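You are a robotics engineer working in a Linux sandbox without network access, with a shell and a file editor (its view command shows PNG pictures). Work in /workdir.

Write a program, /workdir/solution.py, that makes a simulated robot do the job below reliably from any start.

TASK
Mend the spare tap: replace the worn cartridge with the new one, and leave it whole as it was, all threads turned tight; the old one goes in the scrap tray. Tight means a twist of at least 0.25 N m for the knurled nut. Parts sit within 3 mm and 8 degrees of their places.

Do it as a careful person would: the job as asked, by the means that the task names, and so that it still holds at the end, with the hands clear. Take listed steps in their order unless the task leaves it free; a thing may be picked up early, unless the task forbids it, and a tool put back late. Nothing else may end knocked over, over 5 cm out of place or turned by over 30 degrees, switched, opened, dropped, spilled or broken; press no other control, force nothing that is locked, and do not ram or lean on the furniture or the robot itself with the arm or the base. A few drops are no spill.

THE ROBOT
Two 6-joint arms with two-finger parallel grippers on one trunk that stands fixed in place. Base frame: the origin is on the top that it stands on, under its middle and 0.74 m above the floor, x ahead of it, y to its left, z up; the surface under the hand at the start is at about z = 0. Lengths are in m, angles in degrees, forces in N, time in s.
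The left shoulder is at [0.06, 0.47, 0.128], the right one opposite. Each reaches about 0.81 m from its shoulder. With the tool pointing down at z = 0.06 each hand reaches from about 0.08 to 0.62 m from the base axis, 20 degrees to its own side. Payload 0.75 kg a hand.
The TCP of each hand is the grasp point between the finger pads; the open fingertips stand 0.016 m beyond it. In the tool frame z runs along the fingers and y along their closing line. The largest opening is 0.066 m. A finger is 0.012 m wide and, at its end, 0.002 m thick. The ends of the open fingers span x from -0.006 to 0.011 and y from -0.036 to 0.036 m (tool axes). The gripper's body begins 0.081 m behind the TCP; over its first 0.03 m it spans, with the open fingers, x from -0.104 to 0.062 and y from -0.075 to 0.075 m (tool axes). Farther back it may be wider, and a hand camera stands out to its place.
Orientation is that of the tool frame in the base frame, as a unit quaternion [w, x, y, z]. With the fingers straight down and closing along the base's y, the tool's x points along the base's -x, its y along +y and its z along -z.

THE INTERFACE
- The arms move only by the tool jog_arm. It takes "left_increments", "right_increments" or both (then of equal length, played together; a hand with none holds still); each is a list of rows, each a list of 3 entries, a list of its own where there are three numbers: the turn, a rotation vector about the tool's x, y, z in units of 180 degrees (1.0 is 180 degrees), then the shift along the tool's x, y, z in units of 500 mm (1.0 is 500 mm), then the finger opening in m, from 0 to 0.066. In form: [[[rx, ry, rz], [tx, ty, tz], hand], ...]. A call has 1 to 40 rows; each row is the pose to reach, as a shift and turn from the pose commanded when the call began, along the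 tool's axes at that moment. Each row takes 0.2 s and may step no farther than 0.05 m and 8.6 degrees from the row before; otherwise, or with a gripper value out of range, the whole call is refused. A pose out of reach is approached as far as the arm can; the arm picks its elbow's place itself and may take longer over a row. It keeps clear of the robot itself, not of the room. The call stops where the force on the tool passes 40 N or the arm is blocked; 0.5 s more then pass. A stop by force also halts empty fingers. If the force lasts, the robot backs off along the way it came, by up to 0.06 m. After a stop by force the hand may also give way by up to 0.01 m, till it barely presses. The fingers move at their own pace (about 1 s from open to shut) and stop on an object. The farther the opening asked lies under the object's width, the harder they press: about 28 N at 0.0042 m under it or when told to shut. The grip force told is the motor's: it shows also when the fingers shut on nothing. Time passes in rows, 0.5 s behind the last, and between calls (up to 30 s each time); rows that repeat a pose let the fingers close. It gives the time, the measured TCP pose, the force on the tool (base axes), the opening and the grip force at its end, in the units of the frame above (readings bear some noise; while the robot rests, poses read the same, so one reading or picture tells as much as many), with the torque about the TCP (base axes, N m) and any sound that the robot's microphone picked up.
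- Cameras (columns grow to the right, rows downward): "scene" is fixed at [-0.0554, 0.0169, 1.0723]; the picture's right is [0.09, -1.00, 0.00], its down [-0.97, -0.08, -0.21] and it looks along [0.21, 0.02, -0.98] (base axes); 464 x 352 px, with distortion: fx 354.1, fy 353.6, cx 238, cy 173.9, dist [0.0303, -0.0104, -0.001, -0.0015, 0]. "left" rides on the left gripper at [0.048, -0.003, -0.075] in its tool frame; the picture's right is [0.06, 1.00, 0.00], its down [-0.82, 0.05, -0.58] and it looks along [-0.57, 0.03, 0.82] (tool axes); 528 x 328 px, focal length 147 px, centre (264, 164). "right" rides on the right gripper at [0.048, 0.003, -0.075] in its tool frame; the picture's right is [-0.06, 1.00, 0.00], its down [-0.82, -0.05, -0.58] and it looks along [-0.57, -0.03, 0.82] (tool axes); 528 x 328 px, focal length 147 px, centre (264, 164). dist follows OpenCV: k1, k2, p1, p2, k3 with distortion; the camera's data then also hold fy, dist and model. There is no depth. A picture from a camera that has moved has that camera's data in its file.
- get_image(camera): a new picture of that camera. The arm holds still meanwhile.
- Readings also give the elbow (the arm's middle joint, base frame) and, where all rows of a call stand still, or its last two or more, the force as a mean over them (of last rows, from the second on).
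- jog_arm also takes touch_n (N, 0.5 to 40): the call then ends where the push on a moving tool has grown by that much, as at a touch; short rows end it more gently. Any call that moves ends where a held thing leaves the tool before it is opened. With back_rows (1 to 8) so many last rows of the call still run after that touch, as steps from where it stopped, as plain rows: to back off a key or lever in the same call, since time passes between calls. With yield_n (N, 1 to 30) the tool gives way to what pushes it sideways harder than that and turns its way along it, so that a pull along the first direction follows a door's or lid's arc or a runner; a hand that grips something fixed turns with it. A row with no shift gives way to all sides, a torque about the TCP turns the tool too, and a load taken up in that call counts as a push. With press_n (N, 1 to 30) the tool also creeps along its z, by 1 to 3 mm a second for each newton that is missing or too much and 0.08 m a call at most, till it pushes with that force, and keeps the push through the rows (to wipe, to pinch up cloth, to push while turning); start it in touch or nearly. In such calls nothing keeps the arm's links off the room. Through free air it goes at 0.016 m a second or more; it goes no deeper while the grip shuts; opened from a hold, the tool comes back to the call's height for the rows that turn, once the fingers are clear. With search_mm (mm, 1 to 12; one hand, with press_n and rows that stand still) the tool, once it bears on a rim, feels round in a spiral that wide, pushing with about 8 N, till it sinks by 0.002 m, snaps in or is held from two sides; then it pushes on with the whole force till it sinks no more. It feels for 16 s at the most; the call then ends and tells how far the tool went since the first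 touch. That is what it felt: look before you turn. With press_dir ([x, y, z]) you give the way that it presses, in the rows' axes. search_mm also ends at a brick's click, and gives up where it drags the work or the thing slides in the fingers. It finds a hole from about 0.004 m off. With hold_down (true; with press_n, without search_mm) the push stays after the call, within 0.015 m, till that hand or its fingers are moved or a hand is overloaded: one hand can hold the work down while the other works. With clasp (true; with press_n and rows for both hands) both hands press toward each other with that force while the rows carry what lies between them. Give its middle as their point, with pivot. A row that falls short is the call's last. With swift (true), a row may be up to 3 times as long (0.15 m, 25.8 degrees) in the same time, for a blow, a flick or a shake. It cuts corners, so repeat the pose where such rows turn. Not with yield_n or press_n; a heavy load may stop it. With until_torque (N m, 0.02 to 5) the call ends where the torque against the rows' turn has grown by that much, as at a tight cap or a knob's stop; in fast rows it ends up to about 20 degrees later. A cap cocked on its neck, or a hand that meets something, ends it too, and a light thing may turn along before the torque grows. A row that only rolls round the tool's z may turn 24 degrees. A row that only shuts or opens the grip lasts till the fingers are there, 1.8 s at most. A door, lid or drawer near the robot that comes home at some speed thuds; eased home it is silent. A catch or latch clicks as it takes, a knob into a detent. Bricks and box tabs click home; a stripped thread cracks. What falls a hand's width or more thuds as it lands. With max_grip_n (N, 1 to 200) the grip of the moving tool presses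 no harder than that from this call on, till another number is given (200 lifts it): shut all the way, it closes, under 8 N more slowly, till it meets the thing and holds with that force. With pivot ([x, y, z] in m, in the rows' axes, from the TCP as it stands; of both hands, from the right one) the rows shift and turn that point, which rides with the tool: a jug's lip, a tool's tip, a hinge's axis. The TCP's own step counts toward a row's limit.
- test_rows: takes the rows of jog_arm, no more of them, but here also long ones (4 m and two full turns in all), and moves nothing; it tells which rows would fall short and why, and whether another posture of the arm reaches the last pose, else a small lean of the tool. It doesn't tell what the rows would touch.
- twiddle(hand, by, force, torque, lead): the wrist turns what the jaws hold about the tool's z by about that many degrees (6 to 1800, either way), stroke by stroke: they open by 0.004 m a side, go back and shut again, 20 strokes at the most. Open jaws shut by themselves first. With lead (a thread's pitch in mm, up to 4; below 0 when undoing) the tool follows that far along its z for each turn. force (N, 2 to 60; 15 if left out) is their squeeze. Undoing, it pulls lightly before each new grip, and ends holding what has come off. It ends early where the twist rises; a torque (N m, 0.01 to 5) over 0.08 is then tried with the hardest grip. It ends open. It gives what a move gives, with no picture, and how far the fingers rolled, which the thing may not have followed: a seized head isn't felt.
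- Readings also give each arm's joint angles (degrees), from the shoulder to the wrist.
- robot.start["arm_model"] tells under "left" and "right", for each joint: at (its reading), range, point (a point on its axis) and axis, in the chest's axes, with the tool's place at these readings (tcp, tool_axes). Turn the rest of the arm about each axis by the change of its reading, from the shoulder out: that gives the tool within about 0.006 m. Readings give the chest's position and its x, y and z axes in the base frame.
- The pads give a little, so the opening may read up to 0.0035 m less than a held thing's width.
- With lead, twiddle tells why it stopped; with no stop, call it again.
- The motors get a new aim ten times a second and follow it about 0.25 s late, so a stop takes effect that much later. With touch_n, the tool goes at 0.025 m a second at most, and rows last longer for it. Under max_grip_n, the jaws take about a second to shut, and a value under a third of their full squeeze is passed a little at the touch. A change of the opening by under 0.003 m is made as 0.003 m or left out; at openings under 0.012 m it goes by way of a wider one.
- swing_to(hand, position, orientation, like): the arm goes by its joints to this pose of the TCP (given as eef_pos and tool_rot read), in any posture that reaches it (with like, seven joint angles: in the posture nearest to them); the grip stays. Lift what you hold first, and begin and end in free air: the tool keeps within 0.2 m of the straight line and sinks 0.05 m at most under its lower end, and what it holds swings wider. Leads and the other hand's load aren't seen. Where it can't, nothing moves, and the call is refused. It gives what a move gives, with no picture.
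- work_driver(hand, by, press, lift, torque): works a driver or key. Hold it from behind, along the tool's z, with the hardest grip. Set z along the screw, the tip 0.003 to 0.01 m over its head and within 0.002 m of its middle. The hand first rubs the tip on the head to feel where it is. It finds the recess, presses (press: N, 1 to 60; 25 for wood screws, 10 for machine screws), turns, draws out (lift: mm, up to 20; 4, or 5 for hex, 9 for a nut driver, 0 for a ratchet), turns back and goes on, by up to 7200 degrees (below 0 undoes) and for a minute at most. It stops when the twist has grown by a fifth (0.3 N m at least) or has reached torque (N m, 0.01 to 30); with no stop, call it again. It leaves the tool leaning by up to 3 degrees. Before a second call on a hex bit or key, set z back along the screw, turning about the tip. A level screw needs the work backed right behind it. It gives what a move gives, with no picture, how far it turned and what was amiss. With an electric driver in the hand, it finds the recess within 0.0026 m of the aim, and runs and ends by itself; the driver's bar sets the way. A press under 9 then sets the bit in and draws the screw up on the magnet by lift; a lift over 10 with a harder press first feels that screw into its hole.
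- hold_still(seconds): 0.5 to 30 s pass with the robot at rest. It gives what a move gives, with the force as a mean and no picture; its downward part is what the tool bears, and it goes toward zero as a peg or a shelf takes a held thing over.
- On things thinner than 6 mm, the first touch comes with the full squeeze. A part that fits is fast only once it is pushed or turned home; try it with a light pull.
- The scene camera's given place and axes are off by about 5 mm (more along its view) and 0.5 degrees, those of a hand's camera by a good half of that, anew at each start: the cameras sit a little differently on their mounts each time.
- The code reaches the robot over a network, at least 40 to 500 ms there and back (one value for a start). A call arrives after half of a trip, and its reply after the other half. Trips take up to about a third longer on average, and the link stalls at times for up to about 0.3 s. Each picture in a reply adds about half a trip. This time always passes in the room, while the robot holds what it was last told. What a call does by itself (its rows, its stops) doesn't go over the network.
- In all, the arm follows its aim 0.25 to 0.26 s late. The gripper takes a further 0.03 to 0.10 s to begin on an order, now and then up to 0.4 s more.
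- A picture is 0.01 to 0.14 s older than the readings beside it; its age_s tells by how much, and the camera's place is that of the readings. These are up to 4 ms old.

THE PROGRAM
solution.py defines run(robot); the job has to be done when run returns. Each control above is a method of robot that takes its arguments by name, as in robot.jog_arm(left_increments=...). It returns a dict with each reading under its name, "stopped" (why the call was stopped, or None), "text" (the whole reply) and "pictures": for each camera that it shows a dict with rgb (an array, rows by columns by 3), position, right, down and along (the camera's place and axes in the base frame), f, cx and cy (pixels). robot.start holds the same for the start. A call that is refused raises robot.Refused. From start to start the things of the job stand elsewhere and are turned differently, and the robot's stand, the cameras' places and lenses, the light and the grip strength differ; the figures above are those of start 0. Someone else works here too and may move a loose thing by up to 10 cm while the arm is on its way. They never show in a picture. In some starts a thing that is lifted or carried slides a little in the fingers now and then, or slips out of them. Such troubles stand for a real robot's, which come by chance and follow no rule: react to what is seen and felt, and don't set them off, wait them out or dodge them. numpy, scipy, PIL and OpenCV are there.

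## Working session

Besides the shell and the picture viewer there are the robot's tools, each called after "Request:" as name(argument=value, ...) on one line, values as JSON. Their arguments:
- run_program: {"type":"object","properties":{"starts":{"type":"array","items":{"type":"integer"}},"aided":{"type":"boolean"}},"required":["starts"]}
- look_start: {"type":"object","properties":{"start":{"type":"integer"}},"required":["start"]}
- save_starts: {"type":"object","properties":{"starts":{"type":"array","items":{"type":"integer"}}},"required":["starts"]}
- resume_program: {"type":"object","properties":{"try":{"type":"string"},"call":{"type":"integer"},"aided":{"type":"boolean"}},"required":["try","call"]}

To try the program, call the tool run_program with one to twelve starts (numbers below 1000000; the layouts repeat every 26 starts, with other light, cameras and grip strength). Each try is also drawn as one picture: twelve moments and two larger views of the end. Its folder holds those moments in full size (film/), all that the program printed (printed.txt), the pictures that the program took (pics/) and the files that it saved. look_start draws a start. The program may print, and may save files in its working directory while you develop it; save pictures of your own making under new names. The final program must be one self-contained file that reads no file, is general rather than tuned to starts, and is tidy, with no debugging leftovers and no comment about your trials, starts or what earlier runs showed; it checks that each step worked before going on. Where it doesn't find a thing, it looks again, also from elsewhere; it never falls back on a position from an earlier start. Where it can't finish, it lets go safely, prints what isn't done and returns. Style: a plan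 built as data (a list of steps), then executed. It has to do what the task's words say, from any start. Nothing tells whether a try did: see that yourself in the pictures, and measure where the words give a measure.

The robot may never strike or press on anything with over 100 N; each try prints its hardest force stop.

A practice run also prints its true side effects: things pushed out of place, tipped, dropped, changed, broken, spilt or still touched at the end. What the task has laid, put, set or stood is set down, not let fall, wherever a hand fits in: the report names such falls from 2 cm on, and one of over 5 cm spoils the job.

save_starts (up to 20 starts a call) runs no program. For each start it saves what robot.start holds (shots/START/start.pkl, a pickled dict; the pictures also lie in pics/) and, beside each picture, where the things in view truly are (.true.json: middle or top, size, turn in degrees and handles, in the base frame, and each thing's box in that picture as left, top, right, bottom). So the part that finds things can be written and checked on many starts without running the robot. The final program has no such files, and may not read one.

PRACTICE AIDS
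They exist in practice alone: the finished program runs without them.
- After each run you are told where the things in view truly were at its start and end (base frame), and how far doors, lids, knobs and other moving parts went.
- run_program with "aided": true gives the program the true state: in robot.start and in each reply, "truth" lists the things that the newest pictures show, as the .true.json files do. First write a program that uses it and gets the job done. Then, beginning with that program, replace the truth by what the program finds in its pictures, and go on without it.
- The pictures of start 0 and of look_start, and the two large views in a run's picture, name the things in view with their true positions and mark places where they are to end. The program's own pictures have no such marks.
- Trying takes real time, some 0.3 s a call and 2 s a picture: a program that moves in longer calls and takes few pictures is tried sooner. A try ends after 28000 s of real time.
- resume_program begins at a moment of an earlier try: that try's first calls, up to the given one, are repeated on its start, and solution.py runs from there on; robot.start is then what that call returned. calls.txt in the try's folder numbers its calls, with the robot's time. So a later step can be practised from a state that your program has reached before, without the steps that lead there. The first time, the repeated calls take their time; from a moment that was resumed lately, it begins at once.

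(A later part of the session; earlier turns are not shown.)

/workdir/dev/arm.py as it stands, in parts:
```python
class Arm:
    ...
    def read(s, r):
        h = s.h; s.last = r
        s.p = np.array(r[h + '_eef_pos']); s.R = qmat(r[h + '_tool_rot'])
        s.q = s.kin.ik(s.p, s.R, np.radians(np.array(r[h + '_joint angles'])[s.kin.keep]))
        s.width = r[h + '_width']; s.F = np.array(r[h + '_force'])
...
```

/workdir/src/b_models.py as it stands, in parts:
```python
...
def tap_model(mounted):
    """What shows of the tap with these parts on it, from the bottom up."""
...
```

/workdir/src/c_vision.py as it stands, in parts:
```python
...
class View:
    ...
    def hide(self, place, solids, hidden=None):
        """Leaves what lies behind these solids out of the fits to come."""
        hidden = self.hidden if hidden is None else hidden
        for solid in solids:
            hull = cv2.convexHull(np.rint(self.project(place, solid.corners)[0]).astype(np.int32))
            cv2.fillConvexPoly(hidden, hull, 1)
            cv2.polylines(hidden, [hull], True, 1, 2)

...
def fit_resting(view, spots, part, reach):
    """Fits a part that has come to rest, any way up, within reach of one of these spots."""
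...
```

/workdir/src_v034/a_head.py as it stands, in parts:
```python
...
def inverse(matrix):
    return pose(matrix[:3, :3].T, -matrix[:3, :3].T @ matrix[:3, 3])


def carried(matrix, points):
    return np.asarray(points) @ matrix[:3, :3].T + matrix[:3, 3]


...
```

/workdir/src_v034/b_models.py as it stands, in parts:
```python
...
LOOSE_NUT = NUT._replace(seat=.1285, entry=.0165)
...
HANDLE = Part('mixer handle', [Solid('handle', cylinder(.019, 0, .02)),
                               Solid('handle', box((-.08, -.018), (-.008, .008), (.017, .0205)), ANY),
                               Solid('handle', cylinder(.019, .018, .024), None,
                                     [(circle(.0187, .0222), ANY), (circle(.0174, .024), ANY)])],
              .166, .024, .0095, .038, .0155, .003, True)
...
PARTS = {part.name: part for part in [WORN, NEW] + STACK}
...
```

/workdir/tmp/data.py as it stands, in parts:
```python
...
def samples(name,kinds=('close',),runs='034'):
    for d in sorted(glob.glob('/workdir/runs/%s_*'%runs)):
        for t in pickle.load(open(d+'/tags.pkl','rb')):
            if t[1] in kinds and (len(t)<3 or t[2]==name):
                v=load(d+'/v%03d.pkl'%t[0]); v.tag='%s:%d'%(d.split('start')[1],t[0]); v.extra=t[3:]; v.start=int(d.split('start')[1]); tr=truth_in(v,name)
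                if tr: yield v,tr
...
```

```bash
cd /workdir; cat src/e_job.py
```

```text
# ---------------------------------------------------------------- the job

Mark = namedtuple('Mark', 'name tint size height yaws least')
PLATE = Mark('tap', (5, 0, 0, 0, -1.1), (.12, .15), .015, range(-42, 43, 6), .15)
SCRAP = Mark('scrap tray', (0, 5, 0, 0, -.5), (.13, .11), .015, range(-45, 46, 15), .3)
FRESH = Mark('new cartridge', (5, 0, 0, 0, -1.5), (.03, .03), .02, [0], .15)
HOVER = .228
LIKELY, SURE, CERTAIN = .25, .4, .52  # shares of a model's edges that are found in the picture
TIGHT = .46  # N m: the twist asked for, the wrist's own friction and a margin
STROKE = 300
THREAD = 900  # a nut that stops after less of a turn is not down on the cartridge
NUDGES = [(0, 0), (.0015, 0), (-.0015, 0), (0, .0015), (0, -.0015)]


def grasp(place, height, yaw=0., pitch=0.):
    """The tool's pose for gripping a part that stands at place, at a height over its foot."""
    return place @ shift(z=height) @ pointing_down(yaw, pitch) @ shift(*-PAD)


def upright(place):
    return standing(place[:3, 3], yaw_of(place))


def opening_for(part):
    return min(part.width + .02, OPEN)


class Job:
    """What is known of the tap and the loose things, and the steps of the repair."""

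    def __init__(self, robot):
        self.left, self.right = Arm(robot, 'left'), Arm(robot, 'right')
        self.refusal = robot.Refused
        self.main = self.right  # the arm that works on the tap
        self.eye = None  # the arm that has last measured it
        self.mounted = [WORN] + STACK
        self.tap = None
        self.places = {}
        self.table = Table()
        self.turned = self.misses = 0

    # -------------------------------------------- the room

    def other(self, arm):
        return self.left if arm is self.right else self.right

    def nearer(self, place):
        return self.left if place[1, 3] > 0 else self.right

    def clear(self, arm):
        """Takes a hand out of the way."""
        home = shift(.3, .39 * arm.outward, .28) @ pointing_down()
        if np.linalg.norm((home - arm.pose)[:3, 3]) > .03:
            arm.travel(home)

    def things(self, but=None):
        """The poses and solids of the tap and of the loose parts."""
        return [(self.tap, tap_model(self.mounted))] + [(place, PARTS[name].solids) for name, place in self.places.items()
                                                        if not but or name != but.name]

    def floor(self, place, doubt=0.):
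        """The heights that the ground may have round a place: the table's, or that of the tap's plate."""
        plate = BODY[0].corners.max(0)
        outside = (abs(carried(inverse(self.tap), place[:3, 3])[:2]) - plate[:2]).max()
        return [.002] * int(outside >= -doubt) + [plate[2]] * int(outside < doubt)

    def is_free(self, tool, opening, part):
        """Whether the hand can come down to this pose without meeting anything known, but for part."""
        points = carried(tool, hand(opening))
        for place, solids in self.things(part):
            local = carried(inverse(place), points)
            for solid in solids:
                low, high = solid.corners.min(0), solid.corners.max(0)
                beneath = (local[:, :2] > low[:2] - .004).all(1) & (local[:, :2] < high[:2] + .004).all(1)
                if (beneath & (local[:, 2] < high[2] - .004)).any():
                    return False
        leaning_back = np.clip(cells_of(points - points[:, 2:] * [.5, 0, 0]), 0, np.subtract(TABLE.shape[:2], 1))
        return not self.table.tall(self.tap)[tuple(leaning_back[points[:, 2] < .26].T)].any()

    def pitch_for(self, arm, yaw):
        """How far a hand has to swing its fingers ahead to reach over the tap."""
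        for pitch in range(0, 55, 5):
            if arm.shortfall(raised(self.tap @ pointing_down(yaw, pitch), CRUISE + .01)) is None:
                return pitch
        raise Trouble(f'the tap is out of the {arm.side} arm\'s reach')

    # -------------------------------------------- looking

    def look(self, arm, fresh=False):
        """Takes a picture; a part in the fingers is measured in it, and then left out."""
        view = arm.look()
        if arm.part:
            found = fit_held(view, arm.pose, arm.hold, arm.part, fresh)
            if found.support > LIKELY:
                arm.hold = found.pose
            view.hide(arm.pose @ arm.hold, arm.part.solids)
        return view

    def sightings(self, mark, outlooks):
        """Looks for a patch of colour from one outlook after the other."""
        for arm, x, y in outlooks:
            self.clear(self.other(arm))
            arm.travel(shift(x, y, .27) @ pointing_down(0, -8))
            view = self.look(arm)
            if mark is not PLATE:
                view.hide(self.tap, [Solid('plate', box((-.08, .08), (-.095, .095), (0, .02)))] + BODY[1:])
            found = view.patch(mark.tint, mark.size, mark.height, mark.yaws)
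            if found.support > mark.least:
                yield found.pose

    def find_tap(self):
        outlooks = [(self.right, .28, -.12), (self.left, .28, .12), (self.right, .2, -.22), (self.left, .36, .16)]
        for guess in self.sightings(PLATE, outlooks):
            arm = self.nearer(guess)
            self.clear(self.other(arm))
            arm.travel(arm.within(shift(guess[0, 3], guess[1, 3], .25) @ pointing_down()))
            found = fit_tap(arm.look(), guess, self.mounted, .05, np.arange(-48, 49, 6) - yaw_of(guess))
            if found.support > SURE:
                self.tap = arm.straighten(found.pose)
                self.main = self.nearer(self.tap)
                return
        raise Trouble('the tap is not to be seen')

    def over_tap(self, arm, yaw=0., pitch=0.):
        """Brings a hand to where its camera shows the whole tap."""
        self.clear(self.other(arm))
        hover = arm.within(raised(self.tap @ turn(UP * yaw) @ shift(-.004 * pitch) @ pointing_down(0, pitch), HOVER))
        change = inverse(hover) @ arm.pose
        if np.linalg.norm(change[:3, 3]) > .008 or np.linalg.norm(turn_of(change)) > 2:
            arm.travel(hover)

    def see_tap(self, arm, yaw=0., pitch=0.):
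        """Measures the tap, and the hand's lean by it; gives the picture."""
        reaches = iter([.012, .03, .12])
        reach = next(reaches)
        for _ in range(6):
            self.over_tap(arm, yaw, pitch)
            view = self.look(arm)
            guess, rise = (self.tap, .004) if arm.level is None else (raised(self.tap, arm.level), .0002)
            leans = (-5, 0, 5) if arm.leaning else (0,)
            found = best(fit_tap(view, turn((x, y, 0), arm.pose[:3, 3]) @ guess, self.mounted, reach,
                                 range(-30, 31, 6) if reach > .1 else (0,), rise) for x in leans for y in leans)
            if found.support < CERTAIN:
                reach = next(reaches, reach)
                continue
            before, self.tap = self.tap, arm.straighten(found.pose)
            view.camera, self.eye = arm.pose @ arm.mount, arm
            if apart(before, self.tap) < .012 and not arm.leaning:
                return view
            reach = .012
        raise Trouble('the tap does not look as it should')

    def map_table(self, arm=None, outlooks=((.24, .25, -8), (.35, .29, 0))):
        arm = arm or self.main
        for x, y, pitch in outlooks:
            arm.travel(shift(x, y * arm.outward, .28) @ pointing_down(0, pitch))
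            view = self.look(arm)
            view.hide(self.tap, tap_model(self.mounted))
            self.table.note(view)

    def look_down(self, arm, part, place, height, yaw=0.):
        """Takes a picture from over a place, with all that is known but this part left out."""
        self.clear(self.other(arm))
        tool = arm.within(standing([*place[:2, 3], height], yaw) @ pointing_down())
        while not self.is_free(shift(z=-.025) @ tool, OPEN, part):
            tool = arm.within(shift(z=.02) @ tool)
        arm.travel(tool)
        view = arm.look()
        for known, solids in self.things(part):
            view.hide(known, [solid for solid in solids if solid.name != 'plate'])
        return view

    def has_washer(self, view, place):
        """Whether the dark washer lies at place: a cartridge's top is blue or beige."""
        return abs(np.median(view.tints(carried(place, circle(.0135, WASHER.height)))[:, 0])) < .13

    def find_on_tap(self, arm, part):
        """The pose of a part that has fallen on to the tap, or None."""
        self.over_tap(arm, *self.approach(arm, part))
        view = arm.look()
        found = fit_hanging(view, self.tap @ shift(z=part.seat), part)
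        there = found.support > CERTAIN and (part is not WASHER or self.has_washer(view, found.pose))
        return found.pose if there else None

    def candidates(self, arm, part):
        """Where a part may have got to, seen from over its last place and from round the tap."""
        last = self.places[part.name]
        around = [self.tap @ shift(x, y * arm.outward) for x, y in ((0, .12), (-.08, 0), (0, -.12), (.1, .3), (-.05, .3))]
        for centre in [last] + around:
            view = self.look_down(arm, part, shift(-.06) @ centre, .2)
            yield from [place for support, place in likely_places(view, centre, part, self.floor)[:3] if support > SURE]

    def find_loose(self, arm, part, guess):
        """Looks closely at a place; gives the picture and the part's pose, or None."""
        view = self.look_down(arm, part, guess, .12)
        found = fit_loose(view, guess, part, .018, (-10, 0, 10) if part is HANDLE else (0,))
        return (view, upright(found.pose)) if found.support > CERTAIN else None

    # -------------------------------------------- taking and setting down

    def approach(self, arm, part):
        """The hand's yaw and pitch at the tap for a part."""
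        yaw = {NEW.name: -90, WORN.name: bearing(arm.shoulder, self.tap[:3, 3]) - yaw_of(self.tap)}.get(part.name)
        return (0, 0) if yaw is None else (yaw, self.pitch_for(arm, yaw))

    def take(self, arm, part, place, tool, opening, feel=0.):
        """Comes down on a part and grips it; with feel, the fingertips first find what it stands on."""
        arm.opening = opening
        if arm.lower(tool, feel):
            if arm.height > tool[2, 3] + .005 + feel / 3:
                arm.rise(arm.height + .05)
                raise Trouble(f'the fingers met something on their way to the {part.name}')
            place = shift(z=arm.height - tool[2, 3]) @ place
            arm.ease()
        arm.grip(0.)
        if abs(arm.width - part.width + .001) > .003:
            arm.grip(min(max(arm.width + .018, opening), OPEN))
            arm.rise(arm.height + .05)
            raise Trouble(f'the fingers did not get the {part.name}')
        arm.part, arm.hold = part, inverse(arm.pose) @ place
        arm.hold[1, 3] -= carried(arm.hold, UP * part.grip)[1]
        self.places.pop(part.name, None)
        self.look(arm, True)
        return place

    def pull(self, arm, part, place, feel=0.):
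        """Lifts a part off the tap; gives where it was found."""
        tool = grasp(standing(carried(place, UP * part.grip), yaw_of(self.tap)), 0, *self.approach(arm, part))
        arm.opening = .037 if part is RING else opening_for(part)
        if apart(tool, arm.pose) > .015:
            arm.travel(raised(tool, max(HOVER, tool[2, 3] + .03)))
        place = self.take(arm, part, place, tool, arm.opening, feel)
        if self.mounted and self.mounted[-1].name == part.name:
            self.mounted.pop()
        if not arm.rise(HOVER + .01, part.entry):
            arm.lower(tool, .005)
            self.release(arm)
            self.mounted.append(PARTS[part.name])
            raise Trouble(f'the {part.name} does not come off')
        return place

    def release(self, arm, height=HOVER):
        arm.ease()
        part, arm.part = arm.part, None
        top = (arm.pose @ arm.hold)[2, 3] + part.height
        arm.grip(opening_for(part))
        arm.rise(height, top + TIPS - arm.height)

    def set_down(self, arm, place):
        """Stands the held part at place, by touch."""
        part, target = arm.part, place @ inverse(arm.hold)
        arm.travel(shift(z=.05) @ target)
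        self.look(arm)
        target = raised(target, max((place @ inverse(arm.hold))[2, 3], TIPS))
        if not arm.lower(target, .02) or arm.height > target[2, 3] + .012:
            arm.rise(arm.height + .05, 0)
            self.table.block(place)
            raise Trouble(f'the {part.name} does not come to rest where it should')
        foot = (arm.pose @ arm.hold)[:3, 3]
        self.places[part.name] = standing([*foot[:2], place[2, 3]], yaw_of(arm.pose @ arm.hold))
        self.release(arm, max(arm.height + .05, part.height + .04))

    def park(self, arm):
        """Stands the held part on a free spot of the table."""
        for outlooks in (), ((.24, .25, -8), (.35, .29, 0)), ((.3, .15, 0), (.3, .4, 0)):
            self.map_table(arm, outlooks)
            spot = self.table.spot(arm, arm.part, self.tap, self.things())
            if spot is not None:
                return self.set_down(arm, spot)
        raise Trouble(f'there is no room for the {arm.part.name}')

    def grasps(self, arm, part, place, view):
        """The hand's yaws and pitches with which a standing part can be taken, the best first."""
        around = np.vstack([circle(max(part.width, .03) / 2 + gap, 0) for gap in (.008, .016, .024)])
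        view.hide(place, part.solids)
        ground = np.median(view.tints(carried(place, around)), 0)
        landing = box(np.linspace(-.012, .012, 7), np.outer([-1, 1], part.width / 2 + np.arange(.004, .026, .003)).flat, [0])
        turns = (0, 180) if part is HANDLE else range(-180, 180, 90) if part is NEW else range(-180, 180, 15)
        usual_yaw, usual_pitch = self.approach(arm, part) if part is NEW else (0, 0)
        options = []
        for yaw in turns:
            clutter = np.sum(~alike(view.tints(carried(place @ turn(UP * yaw), landing)) - ground)) / len(landing)
            for pitch in {usual_pitch, 0, 20, 35, -20}:
                tool = grasp(place, self.grip_height(part), yaw, pitch)
                if arm.reaches(shift(z=.05) @ tool) and self.is_free(tool, opening_for(part), part):
                    twisted = abs(wrapped(yaw_of(place) + yaw - bearing(arm.shoulder, place[:3, 3])))
                    cost = (max(clutter - .06, 0) * 400 * (part.height < .05) + abs(wrapped(yaw - usual_yaw)) / 10
                            + (pitch != usual_pitch) * (30 + abs(pitch)) + max(twisted - 150, 0) * 10)
                    options.append((cost, yaw, pitch))
        return [option[1:] for option in sorted(options)]

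    def grip_height(self, part):
        """Where a standing part is gripped: a cartridge from its top, all else with the fingertips on the ground."""
        return part.grip if part.height > .05 else TIPS - PAD[2]

    def pick(self, arm, part, view, place):
        """Takes a standing part; tells whether it is held as it has to be at the tap."""
        if part is NEW:
            place = self.rib_at(arm, view, place)
        elif part is not HANDLE:
            place = standing(place[:3, 3])
        options = self.grasps(arm, part, place, view)
        if not options:
            raise Trouble(f'there is no way to take the {part.name}')
        yaw, pitch = options[self.misses // 2 % len(options)]
        if not part.keyed:
            place, yaw = place @ turn(UP * yaw), 0
        height = self.grip_height(part)
        arm.opening = opening_for(part)
        arm.travel(shift(z=part.height - height + .035) @ grasp(place, height, yaw, pitch))
        found = fit_loose(arm.look(), place, part, .008)
        if found.support < SURE:
            raise Trouble(f'the {part.name} is not where it was seen')
        place = standing(found.pose[:3, 3], yaw_of(found.pose if part is HANDLE else place))
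        self.take(arm, part, place, grasp(place, height, yaw, pitch), arm.opening, .009 if part.height < .05 else 0.)
        arm.move(shift(z=.05) @ arm.pose, pace=.012)
        return (yaw, pitch) == (self.approach(arm, part) if part is NEW else (0, 0))

    def rib_at(self, arm, view, place):
        """The new cartridge's pose by its rib, which is looked for from several sides."""
        for yaw in -30, -120, 60, None:
            rib = rib_of(view, place)
            if rib.support > .1 or yaw is None:
                break
            view = self.look_down(arm, NEW, place, .125, yaw)
            place = fit_loose(view, place, NEW, .012).pose
        if rib.support < .1:
            raise Trouble('the new cartridge\'s rib is not to be seen')
        return rib.pose

    def fetch(self, arm, part):
        """Takes a loose part, wherever it has got to; tells whether it is held as it has to be at the tap."""
        last = self.places[part.name]
        arm.opening = OPEN
        seen = apart(last, self.tap) > .05 and self.find_loose(arm, part, raised(last, self.floor(last)[0]))
        if not seen and (place := self.find_on_tap(arm, part)) is not None:
            self.pull(arm, part, place)
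            return True
        seen = seen or next(filter(None, (self.find_loose(arm, part, guess) for guess in self.candidates(arm, part))), None)
        if not seen:
            raise Trouble(f'the {part.name} is not to be seen')
        self.places[part.name] = seen[1]
        return self.pick(arm, part, *seen)

    # -------------------------------------------- taking apart

    def get(self, arm, part):
        """Takes the topmost part from the tap, or from where it has fallen."""
        if part.name in self.places:
            self.fetch(arm, part)
        elif not arm.part:
            self.see_tap(arm, *self.approach(arm, part))
            seat = self.mounted[-1].seat
            place = self.pull(arm, part, self.tap @ shift(z=seat), .006 if part is RING else 0.)
            if part is RING:
                arm.level = place[2, 3] - seat

    def take_off(self, part):
        if self.mounted[-1] is NUT is part:
            self.undo_nut()
        self.get(self.main, part)
        self.park(self.main)

    def around_nut(self, arm):
        self.see_tap(arm)
        arm.opening = OPEN
        if arm.lower(self.tap @ shift(z=NUT.seat + .013 + PAD[2]) @ pointing_down()):
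            arm.rise(HOVER)
            raise Trouble('the fingers met something on their way to the nut')

    def grip_nut(self, arm, angle):
        """Takes a new grip on the nut, with the wrist wound to this angle."""
        if arm.opening < OPEN:
            arm.grip(OPEN)
        arm.wind(angle)
        arm.grip(0.)
        if abs(arm.width - NUT.width) > .003:
            self.leave_nut(arm)
            raise Trouble('the fingers did not get the nut')

    def leave_nut(self, arm):
        arm.grip(OPEN)
        arm.wind(0)
        arm.rise(HOVER)

    def undo_nut(self):
        arm = self.main
        self.around_nut(arm)
        for _ in range(5):
            self.grip_nut(arm, STROKE / 2)
            arm.roll(-STROKE, -PITCH * STROKE / 360)
        self.leave_nut(arm)
        self.mounted[-1], self.turned = LOOSE_NUT, 0

    def find_tray(self):
        arm = self.right
        tray = next(self.sightings(SCRAP, [(arm, .21, -.24), (arm, .28, -.3), (arm, .26, -.14)]), None)
        if tray is None:
            raise Trouble('the scrap tray is not to be seen')
        return tray

    def scrap(self):
        arm = self.right
        tray = self.find_tray()
        if not self.is_scrapped(tray):
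            self.get(arm, WORN)
            way = (tray[:3, 3] - arm.shoulder) * [1, 1, 0]
            tool = inverse(arm.hold)
            further = np.clip(.24 + .2 * np.linalg.norm(tool[:2, 2]) - np.linalg.norm(way), 0, .025)
            yaw = bearing(arm.shoulder, tray[:3, 3]) - yaw_of(tool @ inverse(pointing_down()))
            self.set_down(arm, standing(tray[:3, 3] + UP * .004 + way / np.linalg.norm(way) * further, yaw))
            if not self.is_scrapped(self.find_tray()):
                raise Trouble('the worn cartridge is not in the scrap tray')

    def is_scrapped(self, tray):
        """Whether the worn cartridge is seen in the tray."""
        last = self.places.get(WORN.name)
        if last is None or apart(last, tray) > .045:
            return False
        return bool(self.find_loose(self.right, WORN, raised(last, .004)))

    # -------------------------------------------- rebuilding

    def find_new(self):
        arm = self.left
        self.see_tap(arm, *self.approach(arm, NEW))
        for guess in self.sightings(FRESH, [(arm, .22, .2), (arm, .2, .12), (arm, .24, .3)]):
            found = fit_loose(self.look_down(arm, NEW, guess, .125, -30), raised(guess, .004), NEW, .025)
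            if found.support > SURE:
                self.places[NEW.name] = upright(found.pose)
                return
        raise Trouble('the new cartridge is not to be seen')

    def aim(self, arm, part):
        """Brings the held part over the tap and measures both; gives the tool's pose with the part seated."""
        seat = shift(z=part.seat)
        arm.travel(raised(self.tap @ seat @ inverse(arm.hold), CRUISE if part is NEW else HOVER))
        view, model = self.look(arm), tap_model(self.mounted)
        spread = [.003, .003, .001 if arm.level is None else .0001, .5, .5, 1]
        found = view.fit(view.slide(self.tap, model, .006).pose, model, spread, carried(self.tap, UP * .14))
        if found.support < SURE:
            self.see_tap(arm, *self.approach(arm, part))
            raise Trouble('the tap is not where it was')
        self.tap = shift(*carried(found.pose, UP * .14) - carried(self.tap, UP * .14)) @ self.tap
        return self.tap @ seat @ inverse(arm.hold)

    def seat(self, arm, part, target):
        """Feels the held part down to its seat; tells whether it got there."""
        def home():
            return arm.height < target[2, 3] + part.slack

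        if not arm.lower(shift(z=part.entry) @ target):
            arm.lower(target, .007, .002)
        if not home() and part in (NEW, LOOSE_NUT, HANDLE) and arm.height < target[2, 3] + part.entry + .008:
            arm.press(8., search_mm=4)
            for yaw in (4, -8, 12, -16, 8) if part.keyed else ():
                if not home():
                    arm.move(turn(UP * yaw, (arm.pose @ arm.hold)[:3, 3]) @ arm.pose)
                    arm.lower(target, .007, 0.)
        return home()

    def put_on(self, part):
        arm = self.left if part is NEW else self.main
        if self.mounted[-1:] != [part]:
            if not arm.part:
                if arm.leaning or arm is not self.eye:
                    self.see_tap(arm, *self.approach(arm, part))
                if not self.fetch(arm, part):
                    self.park(arm)
                    if not self.fetch(arm, part):
                        self.park(arm)
                        raise Trouble(f'the {part.name} cannot be taken as it has to be held')
            for nudge in NUDGES:
                if self.seat(arm, part, self.aim(arm, part) @ shift(*nudge)):
                    break
                arm.rise(HOVER, part.entry / 2)
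            else:
                self.park(arm)
                raise Trouble(f'the {part.name} does not go on')
            self.mounted.append(part)
            self.release(arm)
        self.check_top(arm)

    def check_top(self, arm):
        """Looks whether the topmost part is on its seat."""
        part = self.mounted[-1]
        try:
            view = self.see_tap(arm, *self.approach(arm, part))
            model = only(tap_model(self.mounted), part.solids[0].name)
            found = view.fit(self.tap, model, [.0007, .0007, .0007, .1, .1, 3], carried(self.tap, UP * .15), reaches=(2, 1.5))
            there = self.has_washer(view, self.tap @ shift(z=part.seat)) if part is WASHER else found.support > .45
        except Trouble:
            there = False
        if not there:
            self.places[self.mounted.pop().name] = self.tap
            raise Trouble(f'the {part.name} is not on its seat')

    def do_up_nut(self):
        arm = self.main
        self.around_nut(arm)
        for _ in range(9):
            self.grip_nut(arm, -STROKE / 2)
            start = arm.rolled(arm.reading)
            snug = arm.roll(STROKE, PITCH * STROKE / 360, until_torque=.12)
            self.turned += arm.rolled(arm.reading) - start
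            if snug and self.tighten(arm, TIGHT if self.turned > THREAD else TIGHT / 2):
                break
        else:
            self.leave_nut(arm)
            raise Trouble('the knurled nut does not get tight')
        self.leave_nut(arm)
        if self.turned <= THREAD:
            self.undo_nut()
            raise Trouble('the knurled nut has jammed on its thread')
        self.mounted[-1] = NUT

    def tighten(self, arm, twist):
        """Turns the nut on by small steps; tells whether the twist got there."""
        self.grip_nut(arm, -60)
        for _ in range(25):
            arm.play([turn(UP * 3)] * 2)
            if arm.twist > twist:
                return True
        return False

    def snap_dome(self):
        arm = self.main
        arm.grip(.03)
        self.see_tap(arm)
        heard = ''
        if arm.lower(self.tap @ shift(z=DOME.seat + DOME.height + TIPS) @ pointing_down() @ shift(-PAD[0]), .006):
            for force in 15, 20, 25, 30, 30:
                if 'snap' not in heard:
                    arm.press(force)
                    heard += arm.reply['text']
        arm.ease()
        arm.rise(HOVER)
        if 'snap' not in heard:
            raise Trouble('the dome cover does not snap home')

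    # -------------------------------------------- going through the plan

    def attempt(self, step):
        """Carries out a step, anew after each mishap; tells whether it is done."""
        for self.misses in range(8):
            try:
                step.action(self, *step.arguments)
                return True
            except (Trouble, self.refusal) as trouble:
                print(f'{step.words}: {trouble}')
                if isinstance(trouble, Slip):
                    self.places[trouble.part.name] = upright(trouble.place)
        return False

    def stand_back(self):
        """Puts down what is still held and takes both hands clear."""
        for arm in self.left, self.right:
            if arm.part:
                self.attempt(Step(f'put down the {arm.part.name}', lambda job: arm.part and job.park(arm)))
            self.attempt(Step('stand back', Job.clear, [arm]))


Step = namedtuple('Step', 'words action arguments', defaults=((),))
PLAN = [Step('find the tap', Job.find_tap),
        Step('look for room on the table', Job.map_table),
        Step('take off the mixer handle', Job.take_off, [HANDLE]),
        Step('take off the dome cover', Job.take_off, [DOME]),
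        Step('take off the limiter ring', Job.take_off, [RING]),
        Step('undo the knurled nut', Job.undo_nut),
        Step('take off the knurled nut', Job.take_off, [NUT]),
        Step('take off the thrust washer', Job.take_off, [WASHER]),
        Step('put the worn cartridge in the scrap tray', Job.scrap),
        Step('find the new cartridge', Job.find_new),
        Step('put in the new cartridge', Job.put_on, [NEW]),
        Step('put on the thrust washer', Job.put_on, [WASHER]),
        Step('put on the knurled nut', Job.put_on, [LOOSE_NUT]),
        Step('turn the knurled nut tight', Job.do_up_nut),
        Step('put on the limiter ring', Job.put_on, [RING]),
        Step('put on the dome cover', Job.put_on, [DOME]),
        Step('push the dome cover home', Job.snap_dome),
        Step('put on the mixer handle', Job.put_on, [HANDLE])]


def run(robot):
    job = Job(robot)
    left = list(PLAN)
    while left and job.attempt(left[0]):
        left.pop(0)
    job.stand_back()
    print('Not done: ' + '; '.join(step.words for step in left) if left else 'The tap is mended.')
```

```bash
cd /workdir; cat build.sh; echo ------; cat dev/hook.py; echo ------; cat ev; echo ------; cat lg; echo -----; cat dev/x_drop.py; ls; ls dev tmp
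```

```text
#!/bin/bash
# build.sh [state file] [until] [extra file] [first step for a v file]
cd /workdir
cat src/*.py dev/hook.py > solution.py
if [ -n "$1" ] && [ "$1" != - ]; then python3 -c "
import sys,zlib,base64,pickle
d=pickle.load(open('$1','rb'))
if isinstance(d,dict): d=(int('$1'.split('/v')[-1][:-4]),${4:-99},d['state'])
print('RESUME = %r' % base64.b64encode(zlib.compress(pickle.dumps(d))).decode()); print('call', d[0], file=sys.stderr)" >> solution.py; fi
[ -n "$2" ] && echo "UNTIL = $2" >> solution.py
[ -n "$3" ] && [ "$3" != - ] && cat $3 >> solution.py
python3 -m py_compile solution.py
------


import pickle, time, base64, zlib, traceback, random
np.set_printoptions(precision=1, suppress=True, linewidth=220, floatmode='fixed')
LOGF = open('log.txt', 'w')
_print = print
def log(*a): _print(*a, file=LOGF, flush=True)
def print(*a): log('!!', *a); _print('#%d' % JOB[0].left.robot.n, *a)
CALLS = []
class Spy:
    def __init__(s, robot, n=0): s.r = robot; s.n = n; s.start = robot.start; s.Refused = robot.Refused; s.pic = None; s.truth = None; s.clock = 0
    def __getattr__(s, name):
        def call(**kw):
            s.n += 1; r = getattr(s.r, name)(**kw); s.kw = {k: v for k, v in kw.items() if 'increments' not in k}
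            if name == 'get_image': s.pic = r['pictures'][kw['camera']]; s.truth = r.get('truth')
            if name in ('jog_arm', 'hold_still'): CALLS.append((s.n, {k: v[-1] if 'increments' in k else v for k, v in kw.items()}, {k: v for k, v in r.items() if k not in ('pictures', 'truth')}))
            if name == 'test_rows': log('  #%d test' % s.n, r['text'][:200])
            s.clock = r.get('clock', s.clock)
            return r
        return call
def brief(a, tag=''):
    L = a.reply; h = a.side; P = a.pose
    extra = [l for l in L['text'].split('\n') if not l.startswith(('left_', 'right_', 'chest', 'clock', 'right joints', 'left joints', 'stops so far'))]
    log('  #%d %.0fs %s%s' % (a.robot.n, L['clock'], h[0], tag), P[:3, 3] * 1000, 'yaw %.1f' % yaw_of(P @ inverse(pointing_down())), 'lean', lean_of(P @ turn([180, 0, 0]))[:2], 'F', L[h + '_force'], 'Tz', L[h + '_ft_torque'][2], 'w %.1f' % (L[h + '_width'] * 1000), 'g', L[h + '_grip_force'], a.robot.kw or '', extra or '')
_note = Arm.note
def note(a, r):
    _note(a, r)
    if hasattr(a, 'mount'): brief(a)
Arm.note = note
_look = Arm.look
JOB = [None]
NAMED = dict(PARTS, loose=LOOSE_NUT)
def pname(p): return 'loose' if p is LOOSE_NUT else p.name
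def state(job):
    d = {k: v for k, v in job.__dict__.items() if k not in ('refusal', 'left', 'right', 'main', 'table', 'mounted', 'eye')}
    d['main'] = job.main.side; d['eye'] = job.eye and job.eye.side; d['mounted'] = [pname(p) for p in job.mounted]; d['table'] = {k: np.packbits(v) for k, v in job.table.__dict__.items()}
    for h in ('left', 'right'): d[h] = {k: (pname(v) if k == 'part' and v else v) for k, v in getattr(job, h).__dict__.items() if k not in ('robot', 'reply')}
    return d
def restore(robot, d):
    job = Job.__new__(Job); job.__dict__.update(d); job.refusal = robot.Refused
    for h in ('left', 'right'):
        a = Arm.__new__(Arm); a.level = None; a.__dict__.update(d[h]); a.robot = robot; a.part = NAMED.get(a.part); setattr(job, h, a)
    job.main = getattr(job, d['main']); job.eye = d['eye'] and getattr(job, d['eye']); job.mounted = [NAMED[n] for n in d['mounted']]; job.table = Table()
    for k, v in d['table'].items(): setattr(job.table, k, np.unpackbits(v)[:TABLE[..., 0].size].reshape(TABLE.shape[:2]).astype(bool))
    return job
LAST = {}
def look(a):
    v = _look(a); s = a.robot; LAST['arm'] = a
    pickle.dump(dict(pic=s.pic, truth=s.truth, side=a.side, pose=a.pose, mount=a.mount, width=a.width, state=state(JOB[0]) if JOB[0] else None), open('v%03d.pkl' % s.n, 'wb'))
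    log('  #%d look' % s.n, '; '.join('%s %s y%s t%s' % (t['name'].split()[-1] if 'cartridge' not in t['name'] else t['name'].split()[0], [round(x * 1000) for x in t['centre']], t.get('yaw'), t.get('tilt')) for t in s.truth or [] if 'centre' in t and t['name'].split()[-1] not in ('leaflet', 'napkin', 'basket') and t['name'] != 'parts tray'))
    return v
Arm.look = look
def logged(name):
    f = globals()[name]
    def g(*a, **k):
        r = f(*a, **k); P = r.pose
        log('     %s %.2f' % (name, r.support), P[:3, 3] * 1000, 'yaw %.1f' % yaw_of(P), 'lean', lean_of(P)[:2], *(['top', carried(P, UP * .15) * 1000, 'armlean', turn_of(pose(LAST['arm'].lean))[:2]] if name == 'fit_tap' else []))
        FITS.append((LAST['arm'].robot.n, name, P, r.support, [x.name for x in a if isinstance(x, Part)])); pickle.dump(FITS, open('fits.pkl', 'wb'))
        return r
    globals()[name] = g
FITS = []
for _n in [n for n in globals() if n.startswith(('fit_', 'rib_')) and n != 'fit_near']: logged(_n)
def traced(name):
    f = getattr(Job, name)
    def g(job, *a, **k):
        log('   > %s' % name, *[x.name if isinstance(x, Part) else x.side for x in a if isinstance(x, (Part, Arm))])
        r = f(job, *a, **k)
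        if name in ('has_washer', 'seat', 'fetch', 'tighten', 'is_scrapped'): log('   < %s' % name, r)
        if name == 'grasps': log('   < grasps', r[:4])
        if name == 'has_washer': log('     tint %.3f' % np.median(a[0].tints(carried(a[1], circle(.0135, WASHER.height)))[:, 0]))
        return r
    setattr(Job, name, g)
for _n in 'see_tap has_washer find_on_tap find_loose take pull release set_down park grasps pick fetch aim seat check_top tighten is_scrapped'.split(): traced(_n)
RESUME = None; UNTIL = 99; EXTRA = None
def run(robot):
    first = 0
    if RESUME:
        n, first, d = pickle.loads(zlib.decompress(base64.b64decode(RESUME))); robot = Spy(robot, n); job = restore(robot, d)
    else:
        robot = Spy(robot); job = Job(robot)
    JOB[0] = job
    try:
        for number, step in list(enumerate(PLAN))[first:UNTIL]:
            log('== step %d at call %d: %s' % (number, robot.n, step.words)); pickle.dump((robot.n, number, state(job)), open('s%02d.pkl' % number, 'wb'))
            if not job.attempt(step):
                print('GAVE UP'); break
        pickle.dump((robot.n, min(UNTIL, len(PLAN)), state(job)), open('s%02d.pkl' % min(UNTIL, len(PLAN)), 'wb'))
        if EXTRA: EXTRA(job)
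        elif UNTIL == 99: job.stand_back()
    except Exception:
        log(traceback.format_exc()); _print(traceback.format_exc()[-900:])
    pickle.dump((CALLS, robot.start.get('arm_model')), open('calls.pkl', 'wb'))
    _print('END', robot.n, 'clock %.0f' % robot.clock)
------
#!/bin/bash
# ev RUN: per try, the calls per step, the seat results, the weak fits and all mishaps
python3 - "$@" <<'P'
import sys,re,glob
for d in sorted(glob.glob('/workdir/runs/%s*'%sys.argv[1])):
    out=[];n=0;step=None;cur=[]
    for l in open(d+'/log.txt'):
        m=re.match(r'\s*#(\d+)',l)
        if m: n=int(m.group(1))
        m=re.match(r'== step (\d+) at call (\d+)',l)
        if m: out.append('\n  ' * 0 + '|%s@%s'%m.groups()); continue
        if l.startswith('!!'): out.append('#%d!%s'%(n,l.split(': ',1)[-1].strip()))
        if '< seat False' in l: out.append('MISS#%d'%n)
        m=re.match(r'\s+(fit_\w+|rib_of) ([\d.]+)',l)
        if m and len(sys.argv)>2 and (m.group(1)!='fit_tap'): out.append('%s%s'%(m.group(1)[4],m.group(2)[1:]))
        if 'tint' in l: out.append(l.strip().replace(' ',''))
        if 'stopped' in l and 'torque' not in l: out.append('STOP#%d'%n)
    print(d.split('/')[-1],' '.join(out),'END',n)
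P
------
#!/bin/bash
# lg run_dir [keep words]: the log, with only the named things of the truth
python3 - "$@" <<'P'
import sys,re,glob
d=glob.glob('/workdir/runs/%s*'%sys.argv[1])[0]; keep=sys.argv[2].split(',') if len(sys.argv)>2 else []
lo,hi=(int(sys.argv[3]),int(sys.argv[4])) if len(sys.argv)>4 else (0,9999); n=0
for l in open(d+'/log.txt'):
    l=l.rstrip(); m=re.match(r'\s*#(\d+)',l)
    if m: n=int(m.group(1))
    if not lo<=n<=hi: continue
    if ' look ' in l:
        a,b=l.split(' look ',1); l=a+' look '+'; '.join(t for t in b.split('; ') if t.split(' ')[0] in keep)
    l=re.sub(r", 'press_dir': \[[^]]*\]",'',l)
    print(re.sub(r' +',' ',l).replace('[ ','[')[:330])
P
-----
def EXTRA(job):
    rnd = random.Random(int(job.tap[0, 3] * 1e6)); tags = []
    def tag(*a): tags.append((job.left.robot.n,) + a); pickle.dump(tags, open('tags.pkl', 'wb'))
    def truth_of(part, arm):
        for t in arm.robot.truth or []:
            if t['name'] == part.name and 'centre' in t: return t
    def safe(arm, tool):
        return arm.reaches(tool) and job.is_free(shift(z=-.02) @ tool, OPEN, WORN) and np.linalg.norm(arm.joints(tool)[1][:2] - arm.shoulder[:2]) < .5
    def drop(arm, part, goal):
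        start = raised(arm.pose, CRUISE); way = (goal - start)[:3, 3] * [1, 1, 0]
        share = rnd.uniform(.45, 1); n = 5
        if rnd.random() < .65:
            end = shift(*way * share) @ start; first = shift(*-unit(way) * min(.12, np.linalg.norm(way) * share)) @ end
        else:
            end = shift(*way) @ raised(start, rnd.uniform(.09, .16)); first = raised(end, CRUISE)
            if rnd.random() < .5: first, end = end, first
        end, first = arm.within(end), arm.within(first)
        arm.travel(first); arm.part = None
        rows = arm.rows(arm.changes([between(first, end, (k + 1) / n) for k in range(n)]))
        for row in rows[arm.side + '_increments'][3:]: row[2] = OPEN
        arm.opening = OPEN; arm.note(arm.robot.jog_arm(**rows)); arm.note(arm.robot.hold_still(seconds=3))
        at = arm.pose; arm.travel(arm.above(arm.within(standing([*at[:2, 3], .24]) @ pointing_down()))); arm.look(); tag('survey', part.name, at); t = truth_of(part, arm)
        if not t:
            arm.robot.get_image(camera='scene'); t = truth_of(part, arm)
        _print(part.name, 'from', at[:3, 3] * 1000, 'to', t and ([round(x * 1000) for x in t['centre']], t.get('tilt')))
        if not t or t['centre'][2] < -.01: return
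        c = np.array(t['centre']); who = arm if arm.reaches(shift(c[0], c[1], .12) @ pointing_down()) else job.other(arm); job.clear(job.other(who))
        for back, pitches, yaws in ((.1, (0, 25, 45), (0, 45, -45, 90, -90)), (.055, (0, 25, 45), rnd.sample(range(-180, 180, 30), 12)), (.055, (rnd.choice((45, -35)), 25), rnd.sample(range(-180, 180, 30), 12))):
            for tool in [shift(*c + UP * back) @ pointing_down(y, p) for p in pitches for y in yaws]:
                if safe(who, tool):
                    who.opening = OPEN; who.travel(tool); who.look(); tag('close', part.name); break
    arm = job.main
    for pitch in 25, 35:
        arm.travel(arm.within(shift(job.tap[0, 3] + .02, job.tap[1, 3], .26) @ pointing_down(0, pitch))); arm.look(); tag('leaflet')
    for part in HANDLE, DOME, RING, NUT, WASHER, WORN, NEW:
        try:
            arm = job.right if part is WORN else job.left if part is NEW else job.main
            if part is NUT: job.undo_nut()
            if part is NEW:
                job.find_new(); job.fetch(arm, NEW); goal = job.tap @ shift(0, .07)
            else:
                if part is WORN: goal = job.find_tray()
                job.get(arm, part)
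                if part is not WORN: goal = job.table.spot(arm, part, job.tap, job.things()) @ shift(rnd.uniform(-.03, .05), rnd.uniform(0, .08) * arm.outward)
            drop(arm, part, goal)
        except Trouble as e:
            _print(part.name, e)
            if not isinstance(e, Slip): break
    for arm in job.left, job.right:
        job.clear(job.other(arm))
        for x, y in (.2, .1), (.2, .25), (.35, .3):
            arm.travel(arm.within(shift(x, y * arm.outward, .24) @ pointing_down(0, -8))); arm.look(); tag('all')
    job.robot_end = [job.clear(a) for a in (job.left, job.right)]
__pycache__
build.sh
dev
ed.py
ev
lg
pics
runs
shots
solution.py
src
src_v020
src_v030
src_v033
src_v034
start0
tmp
dev:
arm.py
e1.py
e10.py
e11.py
e12.py
e13.py
e2.py
e3.py
e4.py
e5.py
e6.py
e7.py
e8.py
e9.py
fit0.py
hook.py
kin.py
lib0.py
model0.py
s1.py
s2.py
viz.py
x1.py
x_drop.py

tmp:
D.pkl
a.png
b.png
c1.py
c2.py
c3.py
data.py
dims.py
el.py
f1.py
g1.py
hands.png
j1.py
j2.py
k1.py
k2.py
k3.py
k4.py
k5.py
lay.py
m1.py
m2.py
m3.py
moves.py
n1.py
n2.py
n3.py
n4.py
n5.py
n6.py
o1.py
o2.py
off.py
p1.py
p2.py
p3.py
p4.py
p5.py
p6.py
p7.py
q1.py
q2.py
q3.py
q4.py
q5.py
r1.py
r2.py
r3.py
r4.py
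r5.py
r6.py
r7.py
s2.py
s3.py
s4.py
s5.py
scenes0.png
scenes1.png
scenes2.png
t1.py
t2.py
v.py
x1.py
x2.py
```

```bash
cd /workdir; cat tmp/off.py; echo -----; cat tmp/data.py; echo -----; cat tmp/r5.py; echo -----; cat tmp/r7.py; cat ed.py; ls tries 2>/dev/null | tail -30; df -h . | tail -1
```

```text
import sys, pickle, glob, json, time
from PIL import Image
for _f in sorted(glob.glob('/workdir/src/*.py')): exec(open(_f).read())
np.set_printoptions(precision=2,suppress=True,linewidth=220,floatmode='fixed',sign=' ')
def qpose(rd,h):
    q=rd[h+'_tool_rot']; return pose(Rotation.from_quat([q[1],q[2],q[3],q[0]]).as_matrix(),rd[h+'_eef_pos'])
def overlay(v,rgb,items,s=3,box=(150,10,380,230),title=''):
    im=((rgb/255.)**.7*255).astype(np.uint8); im=cv2.resize(im,None,fx=s,fy=s,interpolation=cv2.INTER_CUBIC)
    for place,solids in items:
      P,px,nr,ct=v.edges(place,solids)
      if not len(P): continue
      ms,ws=v.nearest_edge(px,nr,ct,1.5)
      for q,m,w in zip(px,ms,ws):
        c=(0,255,0) if w>.25 and abs(m)<.5 else (255,255,0) if w>.25 and abs(m)<1 else (255,0,255)
        cv2.circle(im,tuple(np.round(((q+.5)*s-.5)*8).astype(int)),7,c,-1,cv2.LINE_AA,3)
    im=np.ascontiguousarray(im[box[1]*s:box[3]*s,box[0]*s:box[2]*s]); cv2.putText(im,title,(3,14),0,.5,(0,255,255),1); return im
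def grid(ims,n,out='/workdir/tmp/a.png'):
    h=max(i.shape[0] for i in ims); w=max(i.shape[1] for i in ims)
    W=np.zeros((h*((len(ims)+n-1)//n),w*n,3),np.uint8)
    for k,i in enumerate(ims): W[k//n*h:k//n*h+i.shape[0],k%n*w:k%n*w+i.shape[1]]=i
    Image.fromarray(W).save(out)
def start_truth(s):
    T={}
    for f in glob.glob(f'/workdir/shots/{s%26}/pics/*.true.json'):
        for t in json.load(open(f))['things']:
            if 'centre' in t: T[t['name']]=t
    y=T['spare tap']['yaw']+90; a=np.array(T['spare tap']['centre'][:2])+.03*np.array([np.cos(np.radians(y)),np.sin(np.radians(y))])
    P={k:standing([*t['centre'][:2],0],t.get('yaw',0)+90) for k,t in T.items()}; P['tap']=standing([*a,0],y); return P
def load(f):
    d=pickle.load(open(f,'rb')); v=View(d['pic']); v.camera=d['pose']@d['mount']; v.hide(d['pose'],fingers(d['width'])); v.rgb=d['pic']['rgb']; v.d=d; v.tool=d['pose']; return v
def looks(run,s): return sorted(glob.glob(f'/workdir/runs/{run:03d}_start{s}/v*.pkl'))
-----
exec(open('/workdir/tmp/off.py').read())
def truth_in(v,name):
    return next((t for t in v.d['truth'] or [] if t['name']==name and 'centre' in t),None)
def samples(name,kinds=('close',),runs='034'):
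    for d in sorted(glob.glob('/workdir/runs/%s_*'%runs)):
        for t in pickle.load(open(d+'/tags.pkl','rb')):
            if t[1] in kinds and (len(t)<3 or t[2]==name):
                v=load(d+'/v%03d.pkl'%t[0]); v.tag='%s:%d'%(d.split('start')[1],t[0]); v.extra=t[3:]; v.start=int(d.split('start')[1]); tr=truth_in(v,name)
                if tr: yield v,tr
def crop(v,c,half=32,s=3,items=(),title=''):
    p=v.project(np.eye(4),[c])[0][0]; x=int(np.clip(p[0],half,528-half)); y=int(np.clip(p[1],half,328-half))
    return overlay(v,v.rgb,items,s,(x-half,y-half,x+half,y+half),title)
-----
exec(open('/workdir/tmp/data.py').read())
rs=np.random.RandomState(0); ims=[]
def hide_known(v,name):
    st=v.d['state']; tap=st['tap']; v.hide(tap,[s for s in tap_model([dict(PARTS,loose=LOOSE_NUT)[n] for n in st['mounted']]) if s.name!='plate']); return tap
for name in sys.argv[1:]:
  part=PARTS[[n for n in PARTS if name in n][0]]; out=[]
  for v,t in samples(part.name):
    c=np.array(t['centre']); tap=hide_known(v,name); t0=time.time()
    onplate=(abs(carried(inverse(tap),c)[:2])<[.06,.075]).all()
    spot=np.r_[c[:2]+rs.uniform(-.008,.008,2),.0195 if onplate else .002]
    F=fit_resting(v,[spot],part,.04 if part is HANDLE else .02)
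    f=best(F); tl=tilt_of(f.pose); other=[g.support for g in F if g.pose[:3,2]@f.pose[:3,2]<.7]
    m=carried(f.pose,[-.03*(part is HANDLE),0,part.height/2]); want=t['tilt'] if part not in(WASHER,RING) else min(t['tilt'],180-t['tilt'])
    ok=abs(tl-want)<20 and np.linalg.norm((m-c)[:2])<.016
    out.append('%s%s t%d/%d %.2f(%.2f) dz%d'%('' if ok else 'XX ',v.tag,t['tilt'],tl,f.support,max(other,default=0),(m-c)[2]*1000))
    ims.append(crop(v,c,48,2,[(f.pose,part.solids)],'%s %.2f t%d'%(v.tag,f.support,tl)))
  print(name,'%.1fs'%(time.time()-t0),' | '.join(out))
grid(ims,8)
-----
exec(open('/workdir/tmp/data.py').read())
out=[];ims=[]
for v,t in samples(HANDLE.name):
    if v.tag not in '77:48 77:54 80:48 86:52 88:47 84:51 79:47 82:54'.split(): continue
    c=np.array(t['centre']); F=fit_resting(v,[np.r_[c[:2],.002]],HANDLE,.036)
    for a in 0,90,180:
        f=best(f for f in F if abs(tilt_of(f.pose)-a)<30)
        ims.append(crop(v,c,50,2.0 and 2,[(f.pose,HANDLE.solids)],'%s %.2f t%d n%d'%(v.tag,f.support,a,len(v.edges(f.pose,HANDLE.solids)[0]))))
grid([cv2.resize(i,None,fx=1.3,fy=1.3) for i in ims],6)
def edit(p,*pairs):
    p='/workdir/src/'+p if '/' not in p else p
    s=open(p).read()
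    for a,b in pairs:
        assert s.count(a)==1,(s.count(a),a)
        s=s.replace(a,b)
    open(p,'w').write(s)
def between(p,a,b,new):
    p='/workdir/src/'+p
    s=open(p).read(); assert s.count(a)==1,(s.count(a),a); i=s.index(a); j=s.index(b,i+1) if b else len(s)
    open(p,'w').write(s[:i]+new+s[j:])
/dev/vda        252G  4.2G   77G   6% /
```

View /workdir/tmp/scenes0.png

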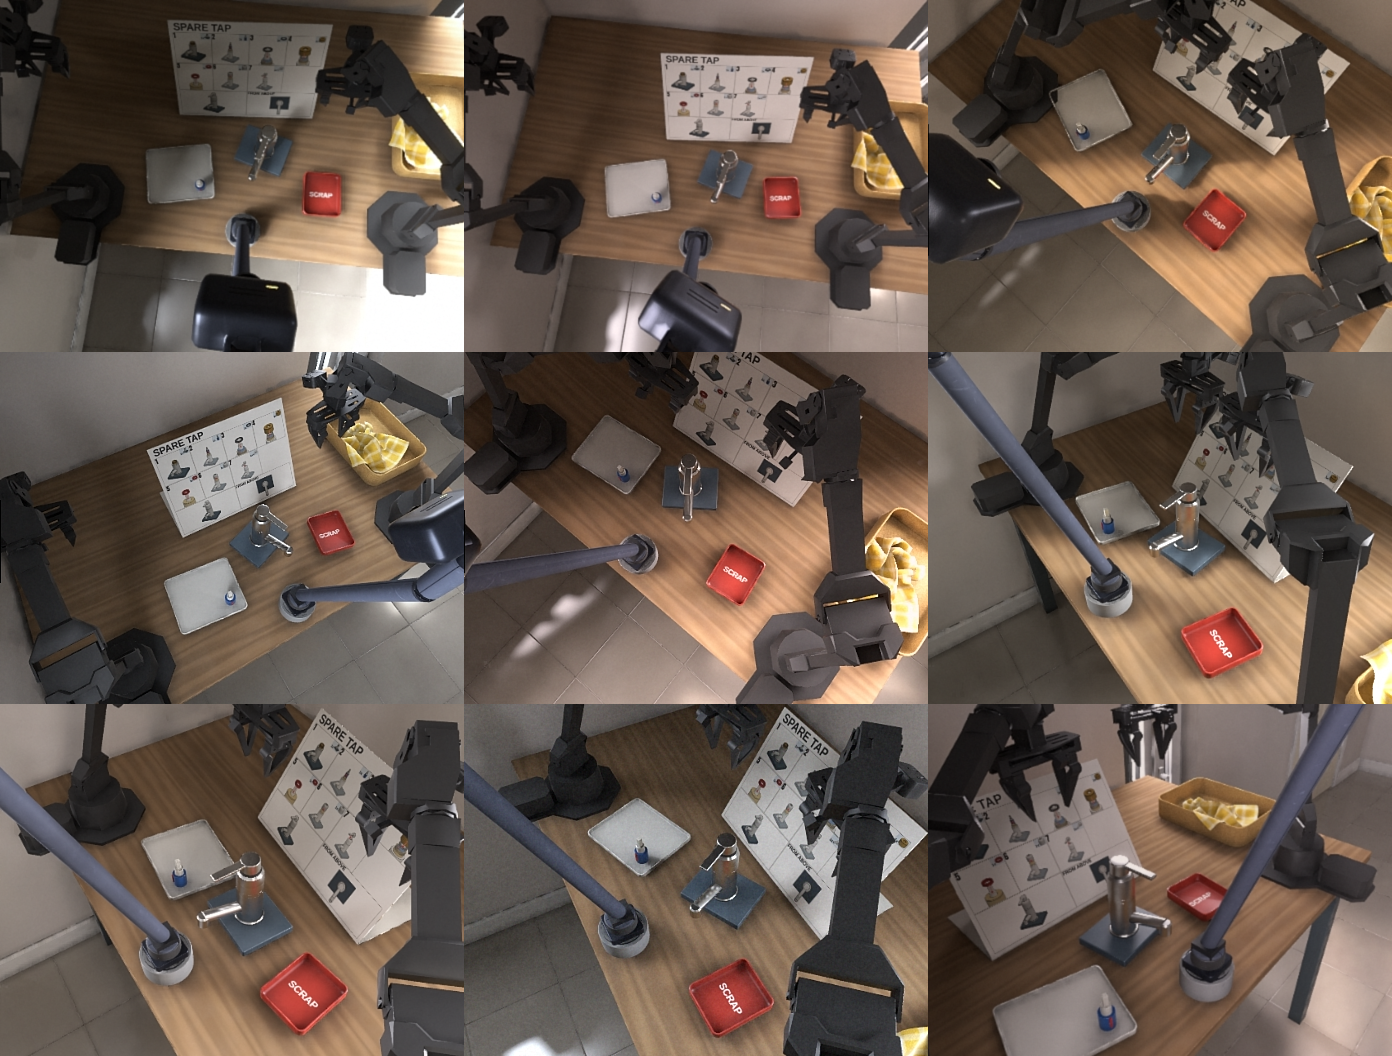

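```bash
cd /workdir; export OMP_NUM_THREADS=1 OPENBLAS_NUM_THREADS=1
cat > tmp/u1.py <<'E'
exec(open('/workdir/tmp/data.py').read())
rs=np.random.RandomState(0)
def hide_known(v):
    st=v.d['state']; tap=st['tap']; v.hide(tap,[s for s in tap_model([dict(PARTS,loose=LOOSE_NUT)[n] for n in st['mounted']]) if s.name!='plate']); return tap
for name in sys.argv[1:]:
  part=PARTS[[n for n in PARTS if name in n][0]]; out={}
  for v,t in samples(part.name):
    c=np.array(t['centre']); tap=hide_known(v)
    onplate=(abs(carried(inverse(tap),c)[:2])<[.06,.075]).all()
    spot=np.r_[c[:2]+rs.uniform(-.008,.008,2),.0195 if onplate else .002]
    out[v.tag]=[tuple(f) for f in fit_resting(v,[spot],part,.04 if part is HANDLE else .02)]
  pickle.dump(out,open('tmp/F_%s.pkl'%name,'wb'))
E
time python3 tmp/u1.py handle dome nut worn new washer ring
```

```text
Still running in the background as job /tmp/bash_jobs.1000/023f806c5847 (pid 7671).
```

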